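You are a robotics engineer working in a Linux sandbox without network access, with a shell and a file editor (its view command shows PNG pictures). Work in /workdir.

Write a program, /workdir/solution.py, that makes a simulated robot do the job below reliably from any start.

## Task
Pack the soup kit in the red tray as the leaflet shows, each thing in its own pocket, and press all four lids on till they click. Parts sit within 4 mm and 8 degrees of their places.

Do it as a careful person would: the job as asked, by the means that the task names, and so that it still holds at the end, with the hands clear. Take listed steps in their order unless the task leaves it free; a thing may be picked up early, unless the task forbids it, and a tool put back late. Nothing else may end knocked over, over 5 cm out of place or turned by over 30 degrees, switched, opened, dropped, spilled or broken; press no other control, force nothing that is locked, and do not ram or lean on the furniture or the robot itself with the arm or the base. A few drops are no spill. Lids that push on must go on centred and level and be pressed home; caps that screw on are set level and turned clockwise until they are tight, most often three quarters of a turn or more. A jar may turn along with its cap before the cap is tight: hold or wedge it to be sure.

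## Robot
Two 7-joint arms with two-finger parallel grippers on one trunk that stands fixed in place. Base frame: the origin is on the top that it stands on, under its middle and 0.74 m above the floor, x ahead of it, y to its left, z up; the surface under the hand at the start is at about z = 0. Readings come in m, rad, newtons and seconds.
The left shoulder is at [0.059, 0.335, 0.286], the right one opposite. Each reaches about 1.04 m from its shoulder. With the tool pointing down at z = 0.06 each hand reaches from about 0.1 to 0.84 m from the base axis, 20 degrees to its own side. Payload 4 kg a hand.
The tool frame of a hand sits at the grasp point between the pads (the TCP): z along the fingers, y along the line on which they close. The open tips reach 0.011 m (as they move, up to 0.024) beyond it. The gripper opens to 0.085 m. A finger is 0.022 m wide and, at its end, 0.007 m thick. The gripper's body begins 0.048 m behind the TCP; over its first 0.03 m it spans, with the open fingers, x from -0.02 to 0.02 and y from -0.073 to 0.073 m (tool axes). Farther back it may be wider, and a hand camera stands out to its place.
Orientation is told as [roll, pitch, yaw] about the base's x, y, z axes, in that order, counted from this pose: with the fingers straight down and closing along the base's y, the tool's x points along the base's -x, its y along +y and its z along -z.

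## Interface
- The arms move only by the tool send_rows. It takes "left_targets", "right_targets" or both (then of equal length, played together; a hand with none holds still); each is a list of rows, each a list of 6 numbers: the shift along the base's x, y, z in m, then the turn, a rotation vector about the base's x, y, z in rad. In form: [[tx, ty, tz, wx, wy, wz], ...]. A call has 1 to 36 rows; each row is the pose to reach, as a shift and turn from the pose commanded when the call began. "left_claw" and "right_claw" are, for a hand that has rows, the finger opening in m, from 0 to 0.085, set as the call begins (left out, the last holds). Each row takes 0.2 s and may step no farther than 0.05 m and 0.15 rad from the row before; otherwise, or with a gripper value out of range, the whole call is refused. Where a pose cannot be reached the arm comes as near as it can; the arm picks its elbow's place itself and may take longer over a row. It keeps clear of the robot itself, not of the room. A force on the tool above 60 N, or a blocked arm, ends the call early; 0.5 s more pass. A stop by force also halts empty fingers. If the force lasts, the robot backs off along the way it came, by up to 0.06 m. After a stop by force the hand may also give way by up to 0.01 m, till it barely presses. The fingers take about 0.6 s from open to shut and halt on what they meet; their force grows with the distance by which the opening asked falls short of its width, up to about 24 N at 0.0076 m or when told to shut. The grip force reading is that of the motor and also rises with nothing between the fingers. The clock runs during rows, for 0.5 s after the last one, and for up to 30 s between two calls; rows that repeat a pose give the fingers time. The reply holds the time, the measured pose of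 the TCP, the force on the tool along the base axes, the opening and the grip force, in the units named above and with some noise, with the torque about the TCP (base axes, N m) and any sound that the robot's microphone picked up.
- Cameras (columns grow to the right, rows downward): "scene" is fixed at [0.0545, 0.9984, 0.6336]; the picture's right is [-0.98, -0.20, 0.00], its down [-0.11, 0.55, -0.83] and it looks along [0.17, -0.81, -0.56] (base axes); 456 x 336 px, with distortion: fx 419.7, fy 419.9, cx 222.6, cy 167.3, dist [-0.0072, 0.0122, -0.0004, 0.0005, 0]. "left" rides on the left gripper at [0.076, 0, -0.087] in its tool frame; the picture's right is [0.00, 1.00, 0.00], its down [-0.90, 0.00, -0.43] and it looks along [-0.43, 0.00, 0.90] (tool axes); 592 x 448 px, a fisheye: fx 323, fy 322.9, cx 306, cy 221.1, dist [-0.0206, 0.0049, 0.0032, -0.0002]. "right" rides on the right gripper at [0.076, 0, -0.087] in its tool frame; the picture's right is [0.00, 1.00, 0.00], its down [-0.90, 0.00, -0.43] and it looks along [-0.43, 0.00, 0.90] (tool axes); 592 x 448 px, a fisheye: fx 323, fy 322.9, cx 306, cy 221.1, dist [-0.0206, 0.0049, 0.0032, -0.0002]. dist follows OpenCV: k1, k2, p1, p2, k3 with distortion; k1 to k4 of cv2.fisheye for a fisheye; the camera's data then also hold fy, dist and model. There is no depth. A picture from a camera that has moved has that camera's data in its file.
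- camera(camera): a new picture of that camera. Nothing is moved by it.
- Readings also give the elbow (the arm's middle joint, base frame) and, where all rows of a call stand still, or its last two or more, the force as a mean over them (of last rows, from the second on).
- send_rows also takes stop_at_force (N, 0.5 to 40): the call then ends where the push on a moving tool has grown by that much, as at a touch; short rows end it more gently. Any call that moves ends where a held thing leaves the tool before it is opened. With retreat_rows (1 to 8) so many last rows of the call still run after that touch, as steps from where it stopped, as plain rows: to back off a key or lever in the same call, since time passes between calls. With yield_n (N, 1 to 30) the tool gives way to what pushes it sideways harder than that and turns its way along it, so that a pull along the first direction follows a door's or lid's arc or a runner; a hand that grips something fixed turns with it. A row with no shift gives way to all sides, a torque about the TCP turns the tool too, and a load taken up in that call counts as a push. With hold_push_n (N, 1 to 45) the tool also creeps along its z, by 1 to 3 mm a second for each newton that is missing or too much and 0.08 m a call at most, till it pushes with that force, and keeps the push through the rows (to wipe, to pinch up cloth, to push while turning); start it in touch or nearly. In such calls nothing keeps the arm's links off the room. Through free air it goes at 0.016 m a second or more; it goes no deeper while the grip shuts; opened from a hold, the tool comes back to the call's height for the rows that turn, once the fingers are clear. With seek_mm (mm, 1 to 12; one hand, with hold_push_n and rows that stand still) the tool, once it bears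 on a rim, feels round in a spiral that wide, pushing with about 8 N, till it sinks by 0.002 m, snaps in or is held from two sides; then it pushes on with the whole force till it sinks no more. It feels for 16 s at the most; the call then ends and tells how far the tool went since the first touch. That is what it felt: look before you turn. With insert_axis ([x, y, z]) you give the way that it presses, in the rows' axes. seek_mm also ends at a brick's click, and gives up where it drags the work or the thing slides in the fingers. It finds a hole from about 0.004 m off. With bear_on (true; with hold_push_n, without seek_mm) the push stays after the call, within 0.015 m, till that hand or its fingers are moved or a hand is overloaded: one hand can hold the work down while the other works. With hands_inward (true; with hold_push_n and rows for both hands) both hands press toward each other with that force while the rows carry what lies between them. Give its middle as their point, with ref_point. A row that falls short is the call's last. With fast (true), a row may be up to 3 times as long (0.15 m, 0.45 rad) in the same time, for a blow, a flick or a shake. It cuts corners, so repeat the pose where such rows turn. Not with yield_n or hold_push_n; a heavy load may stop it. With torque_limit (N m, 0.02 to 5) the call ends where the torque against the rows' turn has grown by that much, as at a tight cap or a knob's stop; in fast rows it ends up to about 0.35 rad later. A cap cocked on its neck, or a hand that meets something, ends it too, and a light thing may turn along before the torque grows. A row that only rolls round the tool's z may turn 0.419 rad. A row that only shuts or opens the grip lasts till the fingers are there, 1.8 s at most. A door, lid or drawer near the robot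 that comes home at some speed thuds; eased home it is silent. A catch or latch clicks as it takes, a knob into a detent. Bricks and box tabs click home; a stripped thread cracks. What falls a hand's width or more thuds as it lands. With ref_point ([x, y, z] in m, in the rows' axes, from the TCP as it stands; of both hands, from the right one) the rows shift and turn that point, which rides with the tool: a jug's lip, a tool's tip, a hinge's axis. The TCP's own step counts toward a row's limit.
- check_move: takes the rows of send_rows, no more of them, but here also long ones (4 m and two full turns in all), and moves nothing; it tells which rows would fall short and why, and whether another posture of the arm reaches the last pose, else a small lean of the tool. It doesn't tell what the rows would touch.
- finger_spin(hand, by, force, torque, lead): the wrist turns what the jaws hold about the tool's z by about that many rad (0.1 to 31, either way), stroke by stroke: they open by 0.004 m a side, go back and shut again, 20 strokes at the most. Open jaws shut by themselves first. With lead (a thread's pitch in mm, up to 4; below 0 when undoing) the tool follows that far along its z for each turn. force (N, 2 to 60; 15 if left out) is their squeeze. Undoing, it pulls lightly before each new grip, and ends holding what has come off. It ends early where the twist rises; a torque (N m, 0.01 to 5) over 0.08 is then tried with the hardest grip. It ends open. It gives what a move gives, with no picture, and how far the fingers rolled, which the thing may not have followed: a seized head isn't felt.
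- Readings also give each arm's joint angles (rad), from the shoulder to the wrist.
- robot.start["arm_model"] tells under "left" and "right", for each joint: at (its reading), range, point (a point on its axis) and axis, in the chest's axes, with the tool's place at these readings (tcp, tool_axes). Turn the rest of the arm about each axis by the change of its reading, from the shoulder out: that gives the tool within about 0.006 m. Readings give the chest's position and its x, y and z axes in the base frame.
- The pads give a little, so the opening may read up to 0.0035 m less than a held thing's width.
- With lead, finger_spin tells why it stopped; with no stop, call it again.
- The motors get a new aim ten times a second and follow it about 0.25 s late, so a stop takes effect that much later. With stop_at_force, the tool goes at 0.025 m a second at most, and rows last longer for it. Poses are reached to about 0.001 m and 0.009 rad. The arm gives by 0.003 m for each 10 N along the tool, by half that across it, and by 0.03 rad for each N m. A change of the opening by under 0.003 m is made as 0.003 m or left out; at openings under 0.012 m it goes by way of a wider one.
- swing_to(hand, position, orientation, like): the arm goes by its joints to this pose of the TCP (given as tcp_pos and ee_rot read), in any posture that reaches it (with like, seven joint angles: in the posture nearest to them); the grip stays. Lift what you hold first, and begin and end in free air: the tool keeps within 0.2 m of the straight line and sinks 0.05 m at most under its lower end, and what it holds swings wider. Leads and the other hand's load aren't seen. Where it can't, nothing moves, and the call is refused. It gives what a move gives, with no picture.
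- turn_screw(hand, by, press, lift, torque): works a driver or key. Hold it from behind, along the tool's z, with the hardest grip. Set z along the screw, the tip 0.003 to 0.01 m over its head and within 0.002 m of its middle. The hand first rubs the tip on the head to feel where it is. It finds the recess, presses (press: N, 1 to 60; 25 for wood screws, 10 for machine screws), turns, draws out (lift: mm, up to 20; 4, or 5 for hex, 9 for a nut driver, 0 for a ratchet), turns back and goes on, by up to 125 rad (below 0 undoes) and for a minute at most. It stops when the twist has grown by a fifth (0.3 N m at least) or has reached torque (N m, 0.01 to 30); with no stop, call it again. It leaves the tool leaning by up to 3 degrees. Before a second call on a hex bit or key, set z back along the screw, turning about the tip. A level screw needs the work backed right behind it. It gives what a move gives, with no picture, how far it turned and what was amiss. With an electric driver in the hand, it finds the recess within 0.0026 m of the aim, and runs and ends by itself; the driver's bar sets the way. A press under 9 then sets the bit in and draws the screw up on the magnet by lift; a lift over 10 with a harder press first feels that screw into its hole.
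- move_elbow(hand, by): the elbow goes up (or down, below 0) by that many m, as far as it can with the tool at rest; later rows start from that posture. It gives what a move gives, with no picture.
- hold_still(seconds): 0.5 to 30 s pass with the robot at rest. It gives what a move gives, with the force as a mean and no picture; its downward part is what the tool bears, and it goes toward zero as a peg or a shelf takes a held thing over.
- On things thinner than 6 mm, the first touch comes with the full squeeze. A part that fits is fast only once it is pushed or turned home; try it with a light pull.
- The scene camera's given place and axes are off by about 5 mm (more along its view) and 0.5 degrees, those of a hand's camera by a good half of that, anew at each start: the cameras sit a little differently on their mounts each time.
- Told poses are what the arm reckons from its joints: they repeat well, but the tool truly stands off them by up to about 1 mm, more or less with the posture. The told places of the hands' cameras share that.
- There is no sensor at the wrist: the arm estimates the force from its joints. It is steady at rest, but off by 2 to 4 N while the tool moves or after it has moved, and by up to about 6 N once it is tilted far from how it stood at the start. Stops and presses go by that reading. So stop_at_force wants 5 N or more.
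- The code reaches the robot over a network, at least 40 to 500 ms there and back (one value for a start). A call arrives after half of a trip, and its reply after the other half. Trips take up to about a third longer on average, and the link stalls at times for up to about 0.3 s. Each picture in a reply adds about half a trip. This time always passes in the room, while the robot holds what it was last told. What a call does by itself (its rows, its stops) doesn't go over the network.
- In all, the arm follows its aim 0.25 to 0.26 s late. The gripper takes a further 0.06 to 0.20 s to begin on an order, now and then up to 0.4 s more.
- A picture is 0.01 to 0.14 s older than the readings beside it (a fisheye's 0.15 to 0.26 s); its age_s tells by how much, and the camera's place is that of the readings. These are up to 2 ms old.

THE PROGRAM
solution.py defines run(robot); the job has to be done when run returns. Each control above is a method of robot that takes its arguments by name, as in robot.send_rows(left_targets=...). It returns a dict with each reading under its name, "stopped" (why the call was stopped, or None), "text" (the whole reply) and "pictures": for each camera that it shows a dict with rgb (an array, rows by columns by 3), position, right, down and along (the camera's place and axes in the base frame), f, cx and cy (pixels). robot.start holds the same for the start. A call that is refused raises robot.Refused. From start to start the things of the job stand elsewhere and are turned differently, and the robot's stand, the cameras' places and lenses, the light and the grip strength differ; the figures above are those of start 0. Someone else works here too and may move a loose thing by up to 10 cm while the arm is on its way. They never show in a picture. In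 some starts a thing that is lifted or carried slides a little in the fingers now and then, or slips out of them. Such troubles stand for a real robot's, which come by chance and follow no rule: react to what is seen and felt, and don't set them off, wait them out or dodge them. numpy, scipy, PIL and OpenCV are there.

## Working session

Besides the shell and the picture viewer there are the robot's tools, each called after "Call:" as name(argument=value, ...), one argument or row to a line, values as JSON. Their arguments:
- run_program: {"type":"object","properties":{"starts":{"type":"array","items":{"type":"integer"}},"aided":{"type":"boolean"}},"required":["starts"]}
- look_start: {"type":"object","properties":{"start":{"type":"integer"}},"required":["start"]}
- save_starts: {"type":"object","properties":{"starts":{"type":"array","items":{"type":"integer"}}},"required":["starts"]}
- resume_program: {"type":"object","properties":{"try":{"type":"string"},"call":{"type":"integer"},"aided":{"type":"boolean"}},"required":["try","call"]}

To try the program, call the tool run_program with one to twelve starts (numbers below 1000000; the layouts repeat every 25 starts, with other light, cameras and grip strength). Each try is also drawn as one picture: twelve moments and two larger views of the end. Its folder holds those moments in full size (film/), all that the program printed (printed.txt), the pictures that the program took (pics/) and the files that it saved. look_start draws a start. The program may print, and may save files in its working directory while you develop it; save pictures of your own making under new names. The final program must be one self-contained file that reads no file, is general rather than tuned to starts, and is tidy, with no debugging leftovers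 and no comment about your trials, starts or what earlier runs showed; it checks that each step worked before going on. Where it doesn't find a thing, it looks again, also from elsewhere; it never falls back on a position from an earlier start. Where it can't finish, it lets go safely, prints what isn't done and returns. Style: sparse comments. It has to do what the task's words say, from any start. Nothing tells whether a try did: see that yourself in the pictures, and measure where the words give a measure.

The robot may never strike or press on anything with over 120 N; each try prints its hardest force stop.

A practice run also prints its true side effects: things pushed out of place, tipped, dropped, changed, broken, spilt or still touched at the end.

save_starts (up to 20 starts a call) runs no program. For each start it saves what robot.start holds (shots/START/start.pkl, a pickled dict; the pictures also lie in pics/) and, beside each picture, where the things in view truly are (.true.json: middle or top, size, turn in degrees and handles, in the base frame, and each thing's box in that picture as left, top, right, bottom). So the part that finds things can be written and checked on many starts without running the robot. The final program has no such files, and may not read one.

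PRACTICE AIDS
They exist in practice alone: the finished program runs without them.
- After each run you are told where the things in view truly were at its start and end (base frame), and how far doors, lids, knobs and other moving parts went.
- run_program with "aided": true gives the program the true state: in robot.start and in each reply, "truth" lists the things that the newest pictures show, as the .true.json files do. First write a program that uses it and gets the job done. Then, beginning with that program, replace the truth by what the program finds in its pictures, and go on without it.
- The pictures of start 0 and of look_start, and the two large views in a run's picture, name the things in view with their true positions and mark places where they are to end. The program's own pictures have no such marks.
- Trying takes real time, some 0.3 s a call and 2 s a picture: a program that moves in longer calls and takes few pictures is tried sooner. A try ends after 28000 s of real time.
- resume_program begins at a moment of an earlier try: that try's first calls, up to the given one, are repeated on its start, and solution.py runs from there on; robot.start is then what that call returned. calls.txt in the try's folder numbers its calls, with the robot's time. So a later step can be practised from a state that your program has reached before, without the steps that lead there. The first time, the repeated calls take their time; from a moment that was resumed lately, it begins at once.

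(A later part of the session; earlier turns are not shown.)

```bash
cd /workdir; cat runs/036_start9/log.txt runs/036_start6/log.txt runs/036_start1/log.txt
```

```text
== dumpling 0.0022 flags 0
30.7>28.1/1 30.7>28.4/0 31.4>31.4/0 31.4>31.4/0 31.4>31.4/0 31.4>31.4/0 31.4>31.4/0 31.4>31.4/0 31.4>31.4/0 31.4>31.4/0 31.4>31.4/0 31.4>31.4/0 31.4>31.4/0 31.4>31.4/0 31.4>31.4/0 31.4>31.4/0 31.4>31.4/0 31.4>31.4/0 31.4>31.4/0 31.4>31.4/0 31.4>31.4/0 31.4>31.4/0 31.4>31.4/0 31.4>31.4/0 31.4>31.4/0 31.4>31.4/0 31.4>31.4/0 31.4>31.4/0 31.4>31.4/0 31.4>31.4/0 31.4>31.4/0 31.4>31.4/0 31.4>31.4/0 31.4>31.4/0 31.4>31.4/0 31.4>31.4/0 31.4>31.4/0 31.4>31.4/0 31.4>31.4/0 31.4>31.4/0 31.4>31.4/0 31.4>31.4/0 31.4>31.4/0 31.4>31.4/0 31.4>31.4/0 31.4>31.4/0 31.4>31.4/0 31.4>31.4/0 31.4>31.4/0 31.4>31.4/0
== fried tofu piece 0.0022 flags 0
31.4>31.4/0 31.4>31.4/0 31.4>31.4/0 31.4>31.4/0 31.4>31.4/0 31.4>31.4/0 31.4>31.4/0 31.4>31.4/0 31.4>31.4/0 31.4>31.4/0 31.4>31.4/0 31.4>31.4/0 31.4>31.4/0 31.4>31.4/0 31.4>31.4/0 31.4>31.4/0 31.4>31.4/0 31.4>31.4/0 31.4>31.4/0 31.4>31.4/0 31.4>31.4/0 31.4>31.4/0 31.4>31.4/0 31.4>31.4/0 31.4>31.4/0 31.4>31.4/0 31.4>31.4/0 31.4>31.4/0 31.4>31.4/0 31.4>31.4/0 31.4>31.4/0 31.4>31.4/0 31.4>31.4/0 31.4>31.4/0 31.4>31.4/0 31.4>31.4/0 31.4>31.4/0 31.4>31.4/0 31.4>31.4/0 31.4>31.4/0 31.4>31.4/0 31.4>31.4/0 31.4>31.4/0 31.4>31.4/0 31.4>31.4/0 31.4>31.4/0 31.4>31.4/0 31.4>31.4/0 31.4>31.4/0 31.4>31.4/0
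== fried tofu piece 0.0036 flags 2
31.4>26.7/2 30.4>27.1/2 30.7>27.7/2 30.4>26.7/3!6 30.4>27.1/2 30.7>27.7/1 30.4>26.4/2 30.4>26.7/2 30.7>27.1/2 30.4>26.4/2 30.4>27.1/2 30.7>27.1/2 30.4>26.4/3 31.4>26.4/2 30.4>27.1/2 30.7>27.7/2 30.4>26.4/2 30.4>26.4/3 31.4>27.1/2 31.4>26.7/2 30.4>27.1/2 31.4>27.1/2 30.7>27.1/1 30.4>26.7/2 30.4>27.1/2 30.7>27.7/2 30.4>26.7/2 30.7>27.7/2 30.4>26.4/3 30.4>26.4/3 30.4>27.1/2 30.7>27.1/2 30.4>26.7/2 30.4>27.1/2 30.7>27.7/2 30.4>27.1/2 30.0>28.1/6!5 30.7>27.7/1 30.4>27.1/2 30.7>27.1/2 30.4>26.7/2 30.7>26.4/3 30.4>26.7/3 30.7>26.4/3 30.4>26.7/2 30.4>27.1/2 30.7>27.7/2 30.4>26.4/2 30.4>27.1/2 30.7>27.7/2
== dumpling 0.0022 flags 0
30.1>28.2/1 30.4>28.2/1 30.7>28.5/0 30.1>28.2/1 30.4>28.2/1 30.7>28.5/1 30.4>28.2/1 30.4>28.2/1 30.7>28.5/0 30.4>28.2/1 30.7>28.2/1 30.7>28.5/1 30.4>28.2/0 30.7>28.2/1 30.7>28.5/1 30.4>28.2/0 30.7>28.2/0 30.7>28.5/1 30.4>28.2/1 30.4>28.2/1 30.7>28.5/1 30.1>28.2/0 30.4>28.2/1 30.7>28.5/0 30.1>28.2/1 30.4>28.2/1 30.7>28.5/1 30.1>28.2/1 30.4>28.2/1 30.7>28.5/1 30.4>28.2/1 30.7>28.2/1 30.7>28.5/1 30.4>28.2/1 30.7>28.2/1 30.7>28.5/0 30.4>28.2/0 30.7>28.2/0 30.7>28.5/0 30.1>28.2/1 30.4>28.2/1 30.7>28.5/1 30.1>28.2/2 30.4>28.2/1 30.7>28.5/1 30.4>28.2/2 30.7>28.2/1 30.7>28.5/1 30.4>28.2/1 30.7>28.2/1
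== fried tofu piece 0.0022 flags 0
30.7>28.5/2 30.4>28.2/1 30.7>28.5/0 30.4>28.2/1 30.7>28.5/1 30.1>28.2/1 30.7>28.5/2 30.1>27.5/1 30.7>28.2/2 30.1>27.5/1 30.7>28.2/1 31.4>31.4/0 31.4>31.4/0 31.4>31.4/0 31.4>31.4/0 31.4>31.4/0 31.4>31.4/0 31.4>31.4/0 31.4>31.4/0 31.4>31.4/0 31.4>31.4/0 31.4>31.4/0 31.4>31.4/0 31.4>31.4/0 31.4>31.4/0 31.4>31.4/0 31.4>31.4/0 31.4>31.4/0 31.4>31.4/0 31.4>31.4/0 31.4>31.4/0 31.4>31.4/0 31.4>31.4/0 31.4>31.4/0 31.4>31.4/0 31.4>31.4/0 31.4>31.4/0 31.4>31.4/0 31.4>31.4/0 31.4>31.4/0 31.4>31.4/0 31.4>31.4/0 31.4>31.4/0 31.4>31.4/0 31.4>31.4/0 31.4>31.4/0 31.4>31.4/0 31.4>31.4/0 30.7>28.5/0 30.4>28.2/0
== fried tofu piece 0.0036 flags 1
30.7>27.5/2 30.4>27.2/2 30.1>27.2/2 30.7>27.5/2 30.4>27.2/2 30.1>27.2/2 30.7>27.5/1 30.4>27.2/2 30.1>27.2/2 30.7>27.5/2 30.4>27.2/2 30.1>27.2/2 30.7>27.5/1 30.4>27.2/1 30.1>27.2/2 30.7>27.5/2 30.4>27.2/2 30.1>27.2/2 30.7>27.5/2 30.4>27.2/2 30.1>27.2/2 30.7>27.5/2 30.4>27.2/3 30.1>26.9/0!6 30.1>27.5/1 30.4>26.9/1 30.7>27.2/1 30.4>27.5/0 30.4>26.9/0 30.7>27.2/2 30.4>27.5/0 30.4>26.9/1 30.7>27.2/1 30.4>27.5/1 30.4>26.9/1 30.7>27.2/1 30.4>27.5/0 30.4>26.9/1 30.7>27.2/0 30.1>26.9/1 30.4>26.9/1 30.7>27.2/1 30.4>26.9/1 30.7>27.2/1 30.1>26.2/1 30.4>26.9/1 30.7>27.2/0 30.4>27.5/0 30.4>26.9/2 30.7>27.2/1
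== dumpling 0.0022 flags 0
30.4>27.9/1 30.8>28.3/0 30.4>27.9/1 30.8>28.3/1 31.2>28.3/1 30.4>27.9/1 30.8>28.3/0 30.0>27.9/0 30.4>27.9/1 30.8>28.3/1 30.4>27.9/1 30.8>28.3/1 31.2>28.3/0 30.4>27.9/1 30.8>28.3/0 30.0>27.9/0 30.4>27.9/0 30.8>28.3/1 30.4>27.9/1 30.8>28.3/1 31.2>28.3/1 30.4>27.9/0 30.8>28.3/1 30.0>27.9/1 30.4>27.9/1 30.8>28.3/1 30.4>27.9/1 30.8>28.3/1 30.0>27.9/1 30.4>27.9/1 30.8>28.3/0 30.4>27.9/1 30.8>28.3/1 30.0>27.9/0 30.4>27.9/1 30.8>28.3/1 30.4>27.9/1 30.8>28.3/1 31.2>28.3/0 30.4>27.9/1 30.8>28.3/1 30.0>27.9/1 30.4>27.9/1 30.8>28.3/1 30.4>27.9/1 30.8>28.3/1 31.2>28.3/1 30.4>27.9/1 30.8>28.3/1 30.0>27.9/1
== fried tofu piece 0.0022 flags 0
30.4>27.9/1 31.2>28.3/1 30.4>27.9/1 30.8>28.3/1 30.4>27.9/1 30.8>28.3/1 30.4>27.9/2 30.8>28.3/1 30.4>27.9/1 30.8>28.3/1 30.4>27.9/2 30.8>28.3/1 30.4>27.9/1 30.8>28.3/1 30.4>27.9/1 30.8>28.3/1 30.4>27.9/2 30.8>28.3/1 30.4>27.9/1 30.8>28.3/1 30.4>27.9/1 30.8>28.3/1 30.4>27.9/2 30.8>28.3/1 30.4>27.9/1 30.8>28.3/1 30.4>27.9/1 30.8>28.3/1 30.4>27.9/1 30.8>28.3/1 30.4>27.9/0 30.8>28.3/1 30.4>27.9/1 30.8>28.3/1 30.4>27.9/1 30.8>28.3/1 30.4>27.9/2 30.8>28.3/1 30.4>27.9/1 31.2>28.3/1 30.4>27.9/1 31.2>28.3/1 30.4>27.9/1 31.2>28.3/0 30.4>27.9/1 30.8>28.3/1 30.4>27.9/1 31.2>28.3/1 30.4>27.9/2 30.8>28.3/1
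== fried tofu piece 0.0036 flags 3
30.4>27.2/1 30.0>27.2/2 30.0>27.6/2!6 30.4>29.6/0!6 30.4>27.2/1 30.8>27.6/1 30.4>26.8/1 30.8>27.2/1 30.4>27.2/0!6 30.0>26.8/1 30.4>27.2/1 31.2>27.9/0 31.2>27.9/0 31.2>27.9/0 30.8>27.6/0 30.4>27.2/1 30.8>27.6/0 30.4>26.8/1 30.8>27.2/1 30.0>26.8/0 30.8>27.6/0 30.8>27.6/0 30.8>27.6/0 30.8>27.6/0 30.8>27.6/0 30.8>27.6/0 30.8>27.6/0 30.8>27.6/0 30.8>27.6/0 30.4>27.2/0 31.2>27.9/0 30.8>27.6/1 30.4>26.8/1 30.8>27.2/1 30.4>27.6/0 30.4>26.8/1 30.8>27.6/2 30.4>26.8/1 30.8>27.2/1 30.4>27.6/0 30.4>26.8/0 30.8>27.2/1 30.4>27.6/1 30.4>27.2/1 30.8>27.6/1 30.4>26.8/1 30.8>27.2/1 30.4>27.6/0 30.4>27.2/1 30.8>27.6/1
```

```bash
cd /workdir; grep -E "found" runs/029_start1/log.txt | cut -c1-420; sed -n 200,214p runs/029_start1/log.txt | cut -c1-200; echo == 21; grep found runs/029_start21/log.txt | cut -c1-420; awk '$1>=255 && $1<=425' runs/029_start21/log.txt | grep -v "settle" | cut -c1-200 | head -90
```

```text
  84  153.7     found 19 of 19 trli(420,-84,31)0.56 li(328,565,13)0.82 eg(549,453,11)0.80 blba(156,460,13)0.76 whpo(240,208,23)0.75 blba(148,287,13)0.73 to(455,471,22)0.72 blba(224,282,23)0.71 to(391,331,22)0.70 yepo(161,103,13)0.67 du(480,366,24)0.65 blpo(150,381,13)0.64 du(458,422,24)0.60 whba(311,478,23)0.84 whba(313,406,23)0.83 whba(311,333,23)0.82 poli(252,-66,14)0.68 poli(127,-225,4)0.66 poli(107,-7,4)0.55
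 379  805.4     found 14 of 14 trli(420,-83,31)0.58 li(328,565,13)0.83 eg(550,453,11)0.81 blba(156,460,13)0.76 blba(149,287,13)0.74 blba(224,282,23)0.72 to(454,471,22)0.71 to(391,331,22)0.70 du(458,422,24)0.66 du(480,366,24)0.64 whba(311,478,23)0.84 whba(313,406,23)0.84 whba(312,333,23)0.83 poli(116,-126,4)0.62
 812 1721.2     found 5 of 5 trli(420,-84,31)0.56 eg(550,453,11)0.81 li(328,565,13)0.81 du(458,422,24)0.70 du(481,365,24)0.58
 315  654.7  survey [-12.1  17.6   0. ]
 320  673.0   grip 85.0 -> at [330.1 539.8 300.2] ax(yaw -90 slant 6) F [-1.  -0.1 -1.2] open 84.7 
 321  675.4   grip 85.0 -> at [ 400.1 -400.1  300.5] ax(yaw 180 slant 0) F [ 1.7  0.5 -2.4] open 85.1 
 379  805.4     found 14 of 14 trli(420,-83,31)0.58 li(328,565,13)0.83 eg(550,453,11)0.81 blba(156,460,13)0.76 blba(149,287,13)0.74 blba(224,282,23)0.72 to(454,471,22)0.71 to(391,331,22)0.70 du(458,42
 379  805.4  transfer 5
 379  805.4   plan [<left off [ 0.   0.  19.4] pitch 0>, [[ 116.9 -126.1   23.9], ax(yaw -105 slant 0)], True] 
 379  805.4   use left
 380  837.8   grip 58.0 -> at [317.9 386.2 216.9] ax(yaw -90 slant 14) F [-0.6  0.4 -1. ] open 58.0 
 383  843.7   locate <pot lid [ 116.6 -125.     4.5] tilt 0 yaw 0 s0.43> 
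 383  843.7   plan [<left off [ 0.   0.  19.4] pitch 0>, [[ 116.6 -125.    23.9], ax(yaw -105 slant 0)], True] 
 383  843.7   pick <pot lid [ 116.6 -125.     4.5] tilt 0 yaw 0 s0.43> <left off [ 0.   0.  19.4] pitch 0> [ 116.6 -125.    23.9] ax(yaw -105 slant 0)
 384  846.2    grip 58.0 -> at [  96.9 -200.3   87.4] ax(yaw -105 slant 0) F [-1.1 -0.3  0.8] open 58.0 
 386  849.1    settle err [ 0.3  0.3 -0. ] 
 388  852.1    fit in pick <pot lid [ 117.  -124.     4.5] tilt 0 yaw 0 s0.51> moved [0.4 1.  0. ] colour 0.00 
 390  860.5    lower True to [ 116.6 -125.    23.9] at [ 116.7 -125.5   23.5] ax(yaw -105 slant 0) F [-0.8  0.4  2.1] open 58.0 
== 21
  84  162.7     found 19 of 19 trli(419,-82,31)0.59 eg(437,486,21)0.83 li(312,553,13)0.80 blba(138,475,13)0.77 blba(155,311,13)0.73 to(390,331,22)0.72 blba(258,309,23)0.71 du(491,328,24)0.69 blpo(145,396,13)0.62 yepo(178,-77,18)t20 0.62 whpo(168,249,13)0.54 to(502,534,16)t24 0.53 du(543,463,14)t89 0.47 whba(310,479,23)0.84 whba(312,407,23)0.84 whba(152,182,13)0.69 poli(229,30,14)0.73 poli(179,-172,11)t18 0.61 poli(11
 355  673.0     found 15 of 15 trli(419,-82,31)0.59 eg(437,486,21)0.83 li(312,553,13)0.80 blba(138,475,13)0.77 blba(155,311,13)0.74 blba(258,309,23)0.71 to(390,331,22)0.71 du(490,328,24)0.63 to(502,534,16)t24 0.52 du(543,464,14)t89 0.47 whba(310,479,23)0.85 whba(312,407,23)0.84 whba(152,182,13)0.69 poli(270,80,14)0.68 poli(181,-172,13)t17 0.62
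 493  939.1     found 15 of 15 trli(419,-82,31)0.58 eg(437,486,21)0.83 li(312,553,13)0.80 blba(138,475,13)0.76 blba(155,311,13)0.73 blba(258,309,23)0.72 to(390,331,22)0.70 du(490,328,24)0.63 to(502,534,16)t25 0.53 du(543,464,14)t89 0.48 whba(312,407,23)0.84 whba(310,479,23)0.83 whba(152,182,13)0.69 poli(239,100,14)0.69 poli(180,-172,12)t18 0.63
 637 1207.9     found 15 of 15 trli(419,-82,31)0.61 eg(437,486,21)0.83 li(312,553,13)0.81 blba(138,475,13)0.77 blba(155,311,13)0.73 blba(258,309,23)0.71 to(390,332,22)0.70 du(490,328,24)0.65 to(502,534,16)t22 0.55 du(543,464,14)t89 0.49 whba(312,407,23)0.84 whba(310,479,23)0.84 whba(152,182,13)0.69 poli(239,100,14)0.68 poli(180,-172,12)t17 0.64
 255  482.0    held pot lid true offset in tool [-1.6 -0.4  0.2] open 45.1
 255  482.0    fit in check_hold <pot lid [378.4 193.8 101.9] tilt 0 yaw -135 s0.69> moved [0.  0.  1.6] colour 0.00  | true pot lid [-1.4 -0.8 -1.9]
 255  482.0    fit in aim <white pot [430.2 245.9  26. ] tilt 0 yaw 90 s0.90> moved [-0.2 -0.5  0. ] colour 0.03  | true white seasoning pot [-0.2 -0.9 -0. ]
 257  484.9    bring [[428.5 244.2  56.3], ax(yaw -135 slant 0)] 
 258  487.7    lower True to [428.5 244.2  66.3] at [429.  244.3  66.9] ax(yaw -135 slant 0) F [ 1.2 -0.7  0.2] open 45.1 
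 263  493.8    lower True to [428.5 244.2  59.3] at [428.1 244.2  58.7] ax(yaw -135 slant 0) F [ 0.5 -1.   0.2] open 45.1 
 265  496.3    SLIDE pot lid [-2.1 -0.1 -0.3] tilt 0
 267  499.2    HEARD snap
 267  499.2    let_go
 268  502.1     grip 50.0 -> at [429.3 245.5  56.1] ax(yaw -135 slant 1) F [ 0.1 -0.4 -0.7] open 49.9 
 269  504.1  transfer 4
 269  504.1   plan [<right off [ 0.   0.  19.4] pitch 0>, [[119.8  32.7  23.9], ax(yaw -120 slant 0)], True] 
 269  504.1   use right
 270  506.6   grip 58.0 -> at [427.7 242.7  68.8] ax(yaw -135 slant 0) F [ 1.3 -0.6 -0.5] open 58.3 
 274  511.5   locate <pot lid [119.1  32.5   4.5] tilt 0 yaw 0 s0.44> | true pot lid [-0.1 -0.5  0.5] 
 274  511.5   plan [<right off [ 0.   0.  19.4] pitch 0>, [[119.1  32.5  23.9], ax(yaw -120 slant 0)], True] 
 274  511.5   pick <pot lid [119.1  32.5   4.5] tilt 0 yaw 0 s0.44> <right off [ 0.   0.  19.4] pitch 0> [119.1  32.5  23.9] ax(yaw -120 slant 0)
 275  513.9    grip 58.0 -> at [140.  -40.2  88.3] ax(yaw -75 slant 0) F [ 1.2  0.9 -0.4] open 58.3 
 279  519.0    fit in pick <pot lid [119.7  33.1   4.5] tilt 0 yaw 0 s0.44> moved [0.6 0.6 0. ] colour 0.00  | true pot lid [-0.7 -1.1  0.5]
 281  526.6    lower True to [119.1  32.5  23.9] at [118.5  32.9  24.3] ax(yaw -120 slant 1) F [0.2 0.4 1.1] open 58.3 
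 282  528.4    grip 0.0 -> at [118.5  33.   24.3] ax(yaw -120 slant 1) F [0.2 0.4 1.1] open 45.1 
 283  530.8   press_on 4
 286  536.3    fit in check_hold <pot lid [484.5 134.5 105.3] tilt 0 yaw -45 s-0.15> moved [0.  0.  5.7] colour 0.00 
 286  536.3  PRINT Trouble: the pot lid is not where it was in the fingers
 286  536.3  recover
 286  536.3   set_aside <pot lid [119.1  32.5   4.5] tilt 0 yaw 0 s0.44>
 287  539.9    bring [[239.8 100.2  34.3], ax(yaw -45 slant 0)] 
 289  546.8    lower True to [239.8 100.2  34.3] at [239.9 100.2  34.1] ax(yaw -45 slant 0) F [-0.1  0.   0.8] open 45.1 
 289  546.8    let_go
 290  548.8     grip 50.0 -> at [239.8 100.2  34.1] ax(yaw -45 slant 0) F [-0.2  0.   0.9] open 50.4 
 292  553.3   grip 55.4 -> at [240.  100.7  83.8] ax(yaw -45 slant 0) F [ 0.  -1.4 -2.5] open 55.7 
 293  554.9  survey [-12.1  17.6   0. ]
 296  562.4   grip 85.0 -> at [330.5 540.1 299.8] ax(yaw -89 slant 6) F [ 1.6 -1.1  0.4] open 85.1 
 297  564.4   grip 85.0 -> at [ 399.6 -400.3  299.9] ax(yaw -180 slant 0) F [ 0.2  1.6 -1.4] open 85.1 
 355  673.0     found 15 of 15 trli(419,-82,31)0.59 eg(437,486,21)0.83 li(312,553,13)0.80 blba(138,475,13)0.77 blba(155,311,13)0.74 blba(258,309,23)0.71 to(390,331,22)0.71 du(490,328,24)0.63 to(502,53
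 355  673.0  transfer 4
 355  673.0   plan [<right off [ 0.   0.  19.4] pitch 0>, [[270.6  80.   33.9], ax(yaw 180 slant 0)], True] 
 355  673.0   use right
 358  707.9   grip 58.0 -> at [ 400.  -400.2  300.1] ax(yaw -180 slant 0) F [ 2.1  1.2 -0.6] open 58.3 
 362  714.0   locate <pot lid [270.9  78.8  14.5] tilt 0 yaw 0 s0.75> | true pot lid [ 0.1 -0.8  0.5] 
 362  714.0   plan [<right off [ 0.   0.  19.4] pitch 0>, [[270.9  78.8  33.9], ax(yaw 180 slant 0)], True] 
 362  714.0   pick <pot lid [270.9  78.8  14.5] tilt 0 yaw 0 s0.75> <right off [ 0.   0.  19.4] pitch 0> [270.9  78.8  33.9] ax(yaw 180 slant 0)
 363  715.9    grip 58.0 -> at [194.9  80.4  97.4] ax(yaw 180 slant 0) F [ 1.3 -0.8 -0.1] open 58.3 
 366  718.0    fit in pick <pot lid [270.7  78.3  14.5] tilt 0 yaw 0 s0.51> moved [-0.3 -0.5  0. ] colour 0.00  | true pot lid [ 0.3 -0.3  0.5]
 368  724.6    lower True to [270.9  78.8  33.9] at [271.4  79.3  34.2] ax(yaw -180 slant 0) F [ 1.  -0.5  1.1] open 58.3 
 369  726.4    grip 0.0 -> at [271.4  79.3  34.3] ax(yaw -180 slant 0) F [ 1.1 -0.5  1.2] open 45.5 
 370  728.5   press_on 4
 374  736.1    held pot lid true offset in tool [ 0.7 -0.6  0.3] open 45.5
 374  736.1    fit in check_hold <pot lid [484.9 134.   96.6] tilt 0 yaw -45 s0.46> moved [ 0.   0.  -3.7] colour 0.00  | true pot lid [-0.9  0.   3.4]
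 374  736.1    fit in aim <yellow pot [430.1 189.3  26. ] tilt 0 yaw 90 s0.91> moved [-0.4  0.6  0. ] colour 0.24  | true yellow seasoning pot [-0.1 -0.3  0. ]
 376  739.0    bring [[429.8 189.6  56.8], ax(yaw -45 slant 0)] 
 377  741.8    lower True to [429.8 189.6  66.8] at [430.2 188.8  66.7] ax(yaw -45 slant 0) F [ 1.2  0.6 -0.4] open 45.5 
 382  748.0    lower False to [429.8 189.6  59.8] at [431.  190.9  63. ] ax(yaw -45 slant 0) F [-0.1 -0.1  4. ] open 45.5 
 386  753.8    lower False to [428.8 190.6  59.8] at [429.3 191.2  63. ] ax(yaw -45 slant 0) F [ 0.2 -0.5  4.2] open 45.5 
 389  758.6    lower False to [430.8 188.6  59.8] at [431.6 188.8  62.9] ax(yaw -45 slant 0) F [-0.9 -0.7  4.7] open 45.5 
 396  768.1    lower False to [430.2 190.9  59.8] at [430.  191.4  63.1] ax(yaw -45 slant 0) F [-0.8  0.3  5.9] open 45.5 
 404  778.0    lower False to [429.4 188.2  59.8] at [429.6 189.1  63.1] ax(yaw -45 slant 0) F [ 0.1 -0.5  5.3] open 45.5 
 408  783.8    lower False to [431.1 189.9  59.8] at [430.9 190.2  62.9] ax(yaw -45 slant 0) F [ 0.7 -0.1  4.4] open 45.5 
 413  790.6    lower False to [428.4 189.2  59.8] at [429.  189.7  63.1] ax(yaw -45 slant 0) F [ 1.4 -0.8  4.6] open 45.5 
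 421  800.3    lower False to [429.8 189.6  59.8] at [430.2 190.   62.8] ax(yaw -45 slant 0) F [ 1.4 -1.5  4.8] open 45.5 
 421  800.3  PRINT Trouble: the pot lid does not go on
 421  800.3  recover
 421  800.3   set_aside <pot lid [270.9  78.8  14.5] tilt 0 yaw 0 s0.75>
 425  806.6    bring [[239.7 100.3  34.3], ax(yaw -45 slant 0)] 
```

```bash
cd /workdir; wc -l src/*; cat src/a_base.py src/b_hand.py
```

```text
  288 src/a_base.py
  106 src/b_hand.py
  143 src/c_things.py
  240 src/d_world.py
  187 src/e_plan.py
  356 src/f_job.py
 1320 total
"""Packs the soup kit into the red tray in the leaflet's order and presses the four lids on."""
from dataclasses import dataclass, replace
from functools import lru_cache

import cv2
import numpy as np
from scipy.ndimage import distance_transform_edt, map_coordinates, maximum_filter
from scipy.optimize import least_squares
from scipy.spatial.transform import Rotation

PI = np.pi
UP = np.array([0.0, 0.0, 1.0])
DOWN_TOOL = np.diag([-1.0, 1.0, -1.0])


def turn(vector):
    return Rotation.from_rotvec(vector).as_matrix()


def yawed(angle):
    return turn(np.multiply.outer(angle, UP))


def pitched(angle):
    return turn(np.multiply.outer(angle, [0.0, 1.0, 0.0]))


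def tool_axes(yaw, pitch=0.0):
    return yawed(yaw) @ pitched(pitch) @ DOWN_TOOL


def dot(a, b):
    return np.einsum("...i,...i", a, b)


def length(v):
    return np.sqrt(dot(v, v))


def unit(v):
    return v / (length(v)[..., None] + 1e-12)


def wrap(angle, period=2 * PI):
    return (angle + period / 2) % period - period / 2


def heading(axes):
    return np.arctan2(axes[..., 1, 0], axes[..., 0, 0])


def ring(count):
    a = np.arange(count) * 2 * PI / count
    return np.c_[np.cos(a), np.sin(a), np.zeros(count)]


# ---------------------------------------------------------------- the gripper

CAMERA_AT = np.array([0.076, 0.0, -0.087])


def tip_reach(opening):
    return min(0.024, np.sqrt(0.05715 ** 2 - (opening / 2 - 0.0049) ** 2) - 0.032)


def box_points(lo, hi, step):
    axes = [np.linspace(a, b, int(np.ceil((b - a) / step)) + 1) for a, b in zip(lo, hi)]
    p = np.stack(np.meshgrid(*axes), -1).reshape(-1, 3)
    return p[(np.isclose(p, lo) | np.isclose(p, hi)).any(1)]


@lru_cache(None)
def finger_parts(opening_mm):
    """Surface points of the fingers' parts, in the tool frame."""
    half, tip = opening_mm / 2000, tip_reach(opening_mm / 1000)

    def link(a, b):
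        ends = np.linspace([0, *a], [0, *b], 7)
        return (ends[:, None] + box_points([-0.019, -0.006, -0.006], [0.019, 0.006, 0.006], 0.013)).reshape(-1, 3)

    parts = [box_points([-0.011, half, tip - 0.038], [0.011, half + 0.0075, tip], 0.0045),
             box_points([-0.0075, half + 0.0075, tip - 0.042], [0.0075, half + 0.014, tip - 0.006], 0.004),
             link((half + 0.007, tip - 0.046), (0.013, -0.078)),
             link((half + 0.026, tip - 0.052), (0.060 + half * 0.15, tip - 0.099))]
    return parts + [p * [1, -1, 1] for p in parts]


@lru_cache(None)
def fingers(*openings):
    return np.vstack([part for opening in openings for part in finger_parts(round(opening * 1000))])


PALM = box_points([-0.02, -0.04, -0.095], [0.02, 0.04, -0.048], 0.014)
BODY = np.vstack([PALM,
                  box_points([-0.057, -0.026, -0.116], [-0.03, 0.026, -0.074], 0.014),
                  box_points([0.06, -0.022, -0.115], [0.1, 0.022, -0.078], 0.014),
                  box_points([0.04, -0.046, -0.162], [0.09, 0.046, -0.138], 0.024),
                  *[ring(16) * 0.042 - UP * z for z in np.arange(0.095, 0.36, 0.035)]])


# ---------------------------------------------------------------- pictures


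MAT_COLOUR = np.array([85.0, 120.0, 96.0])
OPPONENTS = np.array([[1 / 3, 1, 0.5], [1 / 3, -1, 0.5], [1 / 3, 0, -1]], np.float32)


def sample(image, uv):
    flat = uv.reshape(-1, 2).astype(np.float32)
    rows = np.resize(flat, (-(-len(flat) // 1024), 1024, 2))
    out = cv2.remap(image, rows, None, cv2.INTER_LINEAR).reshape(-1, *image.shape[2:])
    return out[:len(flat)].reshape(uv.shape[:-1] + image.shape[2:])


def tones(rgb):
    """Brightness, red against green and yellow against blue, on a log scale."""
    return np.log(rgb + 25) @ OPPONENTS


class View:
    """A hand camera's picture, white-balanced on the mat, with the fingers masked out."""

    def __init__(self, picture, hand):
        self.hand, self.tcp, self.tool = hand, hand.pos, hand.axes
        self.told_pos = np.array(picture["position"], float)
        self.told_axes = Rotation.from_matrix([picture[k] for k in ("right", "down", "along")]).as_matrix()
        self.focal = np.array([picture["f"], picture["fy"]])
        self.centre = np.array([picture["cx"], picture["cy"]])
        self.dist = np.r_[np.array(picture["dist"])[3::-1], 1.0]
        self.mount(hand.mount)

        rgb = cv2.GaussianBlur(picture["rgb"].astype(np.float32), (0, 0), 0.8)
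        r, g, b = np.moveaxis(rgb, 2, 0)
        mat = rgb[(g > 1.3 * r) & (g > 1.12 * b) & (b > 0.85 * r) & (g > 45)]
        if len(mat) > 15000:
            hand.gain = MAT_COLOUR / np.median(mat, 0)
        self.rgb = rgb * hand.gain.astype(np.float32)
        self.redness = self.rgb[..., 0] - 1.6 * self.rgb[..., 1]
        soft = cv2.GaussianBlur(self.rgb, (0, 0), 0.6) @ OPPONENTS * np.float32([1, 2.5, 2.5])
        light = cv2.GaussianBlur(soft[..., 0], (0, 0), 8)[..., None] + 25
        self.slope = [cv2.Sobel(soft, cv2.CV_32F, *d, scale=1 / 8) / light for d in ((1, 0), (0, 1))]

        hidden = np.zeros(rgb.shape[:2], np.uint8)
        for part in finger_parts(round(hand.opening * 1000)) + [PALM]:
            uv = self.project(self.tcp + part @ self.tool.T)
            cv2.fillConvexPoly(hidden, cv2.convexHull(uv.astype(np.int32)), 1)
        v, u = np.indices(hidden.shape)
        hidden[np.hypot(u - self.centre[0], v - self.centre[1]) > 325] = 1
        hidden[[0, -1]] = hidden[:, [0, -1]] = 1
        self.free = 1 - cv2.dilate(hidden, np.ones((7, 7))).astype(np.float32)

    def mount(self, error):
        self.pos = self.told_pos + error[:3] @ self.told_axes
        self.axes = turn(error[3:6]) @ self.told_axes

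    def project(self, points):
        q = (points - self.pos) @ self.axes.T
        r = np.sqrt(q[..., 0] ** 2 + q[..., 1] ** 2) + 1e-9
        angle = np.arctan2(r, q[..., 2])
        return q[..., :2] * (angle * np.polyval(self.dist, angle ** 2) / r)[..., None] * self.focal + self.centre

    def across(self, points, tangents):
        """Pixels of edge points, and the edges' normals in the picture."""
        uv = self.project(points)
        t = unit(self.project(points + 0.0005 * tangents) - uv)
        return uv, np.stack([-t[..., 1], t[..., 0]], -1)

    def colours(self, points):
        uv = self.project(points)
        return sample(self.rgb, uv), sample(self.free, uv) > 0.99


def steepness(view, points):
    ray = view.pos - points
    return (ray[..., 2] ** 2 / dot(ray, ray)) ** 5 / ray[..., 2] ** 2


class Grid:
    """A level raster over the work area."""

    def __init__(self, lo, hi, step):
        self.lo, self.step = np.array(lo, float), step
        self.xy = np.stack(np.meshgrid(*[np.arange(a, b, step) for a, b in zip(lo, hi)], indexing="ij"), -1)

    def at(self, z):
        return np.dstack([self.xy, np.broadcast_to(z, self.xy.shape[:2])])

    def mosaic(self, views, z):
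        """Mean colours at height z, steep near views counting most, and where any view reaches."""
        points = self.at(z)
        total, weight = np.zeros(points.shape), np.zeros(points.shape[:2])
        for view in views:
            rgb, free = view.colours(points)
            w = free * steepness(view, points)
            total += rgb * w[..., None]
            weight += w
        return (total / (weight[..., None] + 1e-9)).astype(np.float32), weight > 0.1

    def patches(self, mask):
        count, labels = cv2.connectedComponents(mask.astype(np.uint8))
        return [self.xy[labels == k] for k in range(1, count)]


AREA = Grid((0.02, -0.45), (0.72, 0.85), 0.002)


def rectangle(xy):
    """Middle, heading of the short side, and (short, long) size of the smallest rectangle round points."""
    middle, size, degrees = cv2.minAreaRect((xy * 1000).astype(np.float32))
    yaw = np.radians(degrees) + (PI / 2 if size[0] > size[1] else 0)
    return np.array(middle) / 1000, wrap(yaw, PI), np.sort(size) / 1000


def opened(mask, size):
    return cv2.morphologyEx(mask.astype(np.uint8), cv2.MORPH_OPEN, cv2.getStructuringElement(cv2.MORPH_ELLIPSE, (size, size)))


def closed(mask, size):
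    return cv2.morphologyEx(mask.astype(np.uint8), cv2.MORPH_CLOSE, cv2.getStructuringElement(cv2.MORPH_ELLIPSE, (size, size)))


# ---------------------------------------------------------------- the tray

MAT_TOP = 0.010
FLOOR, POCKET_TOP, RIM = MAT_TOP + 0.003, MAT_TOP + 0.011, MAT_TOP + 0.041
TRAY_HALF = np.array([0.085, 0.110])
WALL = 0.002


def placed(local, pose):
    return local @ yawed(pose[2]).T + [pose[0], pose[1], 0.0]


def tray_outline(view, pose, span):
    """Finds the rim's outer edge near where pose puts it: (tray points, pixels, normals, share found)."""
    eye = (view.pos - [pose[0], pose[1], 0]) @ yawed(pose[2])
    local, tangents = [], []
    for out in ring(4).round():
        along = np.cross(UP, out)
        reach, extent = abs(out[:2]) @ TRAY_HALF, abs(along[:2]) @ TRAY_HALF - 0.008
        if eye @ out < reach - 0.02:  # a wall seen edge-on is too thin to measure
            local.append(out * reach + UP * RIM + np.linspace(-extent, extent, 50)[:, None] * along)
            tangents.append(np.tile(along, (50, 1)))
    local, tangents = np.vstack(local), np.vstack(tangents) @ yawed(pose[2]).T
    uv, normal = view.across(placed(local, pose), tangents)
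    steps = np.arange(-span, span + 0.1, 0.25)
    line = uv[:, None] + steps[:, None] * normal[:, None]
    profile = sample(view.redness, line)
    fall = profile[:, :-4] - profile[:, 4:]
    peak = fall.argmax(1)
    w = np.clip(fall - fall.max(1, keepdims=True) / 2, 0, None) * (abs(np.arange(fall.shape[1]) - peak[:, None]) < 12)
    offset = w @ steps[2:-2] / (w.sum(1) + 1e-9)
    free = sample(view.free, line).min(1) > 0.99
    found = free & (profile[:, 0] > -20) & (profile[:, -1] < np.minimum(profile[:, 0] - 50, -30))
    return local[found], (uv + offset[:, None] * normal)[found], normal[found], found.sum() / max(free.sum(), 40)


def fit_tray(views, pose, calibrate=False):
    """Refines the tray's pose, and with calibrate the mount of the views' camera. None if it isn't there."""
    hand = views[0].hand
    start = np.r_[pose, hand.mount]
    x, free = start.copy(), len(start) if calibrate else 3

    def misses(head):
        full = np.r_[head, x[free:]]
        out = [(full - start)[:3] * 60, full[3:9] * 100, full[9:] * 10]
        for view, (local, uv, normal, _) in zip(views, outlines):
            if calibrate:
                view.mount(full[3:])
            out.append(((view.project(placed(local, full[:3])) - uv) * normal).sum(1) + full[9])
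        return np.concatenate(out)

    for span in (22, 12, 6, 5):
        outlines = [tray_outline(view, x[:3], span) for view in views]
        x[:free] = least_squares(misses, x[:free], loss="soft_l1", f_scale=0.3, x_scale=0.001).x
    if max(o[3] for o in outlines) < 0.5 or np.median(abs(misses(x[:free])[10:])) > 0.6:
        return None
    hand.mount = x[3:]
    return x[:3]


def find_tray(views):
    rgb, seen = AREA.mosaic(views, RIM - 0.015)
    for xy in AREA.patches(opened(closed(seen & (rgb[..., 0] > 1.9 * rgb[..., 1]), 5), 9)):
        middle, yaw, size = rectangle(xy)
        if (abs(size - 2 * TRAY_HALF) < 0.035).all() and len(xy) * AREA.step ** 2 > 0.82 * size.prod():
            return np.r_[middle, yaw]
    return None
# ---------------------------------------------------------------- the arms

SHOULDER = np.array([0.06, 0.33, 0.2858])
UPPER_ARM, FOREARM, WRIST = 0.4208, 0.3143, 0.3095
JOINT_LOW = np.array([-3.05, -2.19, -3.05, 0.04, -3.05, -2.04, -3.05])
JOINT_HIGH = np.array([3.05, 2.19, 3.05, 2.53, 3.05, 2.04, 3.05])


class Trouble(Exception):
    """A step did not go as planned."""


class Hand:
    def __init__(self, robot, name):
        self.robot, self.name, self.side = robot, name, 1 if name == "left" else -1
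        self.shoulder = SHOULDER * [1, self.side, 1]
        self.mount, self.gain = np.zeros(7), np.ones(3)
        self.clicked = False
        self.read(robot.start)

    def read(self, reply):
        self.pos, rpy, self.force, self.joints, self.opening = (
            np.array(reply[f"{self.name}_{key}"]) for key in ("tcp_pos", "ee_rot", "force", "joint angles", "opening"))
        self.axes = Rotation.from_euler("xyz", rpy).as_matrix() @ DOWN_TOOL
        self.clicked |= "snap" in reply["text"]
        return reply

    def posture(self, pos, axes):
        """Joint angles with the elbow up."""
        wrist = pos - WRIST * axes[:, 2] - self.shoulder
        azimuth = np.arctan2(wrist[1], wrist[0])
        bend = np.arccos(np.clip((wrist @ wrist - UPPER_ARM ** 2 - FOREARM ** 2) / (2 * UPPER_ARM * FOREARM), -1, 1))
        lean = (np.arctan2(np.hypot(*wrist[:2]), wrist[2])
                - np.arctan2(FOREARM * np.sin(bend), UPPER_ARM + FOREARM * np.cos(bend)))
        a, b, c = Rotation.from_matrix((yawed(azimuth) @ pitched(lean + bend)).T @ axes @ yawed(PI)).as_euler("ZYZ")
        if abs(a) > PI / 2:
            a, b, c = wrap(a + PI), -b, wrap(c + PI)
        return np.array([-self.side * azimuth, lean, 0, bend, self.side * a, b, self.side * c])

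    def slack(self, pos, axes):
        """How far the joints stay from their limits, the wrist from lying straight and the arm from the other one."""
        joints = self.posture(pos, axes)
        reach, other = (pos - WRIST * axes[:, 2] - self.shoulder)[:2], self.shoulder[:2] * [0, -2]
        apart = length(other - reach * np.clip(other @ reach / (reach @ reach), 0, 1))
        return min(np.min(joints - JOINT_LOW), np.min(JOINT_HIGH - joints), joints[5] - 0.2, 4 * (apart - 0.105))

    def way(self, start, end, step, turn_step=0.11):
        """Poses from start to end, turning the way round that the wrist's range allows."""
        ends = []
        for pos, axes in (start, end):
            side = np.cross(-UP, axes[:, 2])
            lean = unit(side) * np.arctan2(length(side), -axes[2, 2])
            joints = self.posture(pos, axes)
            rough = -self.side * (joints[0] + joints[6]) - PI
            ends.append(np.r_[pos, lean, rough + wrap(heading(turn(-lean) @ axes @ DOWN_TOOL) - rough)])
        d = ends[1] - ends[0]
        x = np.linspace(*ends, int(2 + max(length(d[:3]) / step, (length(d[3:6]) + abs(d[6])) / turn_step)))[1:]
        return x[:, :3], turn(x[:, 3:6]) @ yawed(x[:, 6]) @ DOWN_TOOL

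    def send(self, rows, claw=None, **options):
        """Plays rows and tells whether a touch ended them."""
        options[f"{self.name}_targets"] = rows.tolist()
        if claw is not None:
            options[f"{self.name}_claw"] = float(claw)
        stopped = self.read(self.robot.send_rows(**options))["stopped"]
        if stopped and "as much as was asked" not in stopped:
            raise Trouble(stopped)
        return bool(stopped)

    def move(self, pos, axes=None, step=0.025, **options):
        places, turns = self.way((self.pos, self.axes), (pos, self.axes if axes is None else axes), step)
        for k in range(0, len(places), 24):
            rows = np.c_[places[k:k + 24] - self.pos, Rotation.from_matrix(turns[k:k + 24] @ self.axes.T).as_rotvec()]
            if self.send(np.vstack([rows, rows[-1]]), **options):
                return False
        return True

    def settle(self, pos, axes, tolerance=0.0005):
        for _ in range(6):
            if length((self.pos - pos) * [1, 1, 0.4]) < tolerance and abs(heading(self.axes @ axes.T)) < 0.005:
                break
            self.move(pos, axes, step=0.005)

    def lower(self, pos, axes, step=0.002):
        """Feels its way to pos and tells whether it got there. A stop only counts when it repeats."""
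        for attempt in range(6):
            before = self.pos
            if self.move(pos, axes, step, stop_at_force=6) or attempt and length(self.pos - before) < 0.001:
                break
        return self.pos[2] - pos[2] < 0.0015

    def grip(self, opening):
        self.send(np.zeros((5, 6)), claw=opening)

    def swing(self, pos, axes):
        orientation = Rotation.from_matrix(axes @ DOWN_TOOL).as_euler("xyz").tolist()
        self.read(self.robot.swing_to(hand=self.name, position=pos.tolist(), orientation=orientation,
                                      like=self.posture(pos, axes).tolist()))

    def raise_elbow(self):
        if abs(self.joints[2]) > 0.3:
            self.read(self.robot.move_elbow(hand=self.name, by=0.2))

    def look(self):
        self.send(np.zeros((1, 6)))
        return View(self.robot.camera(camera=self.name)["pictures"][self.name], self)
```

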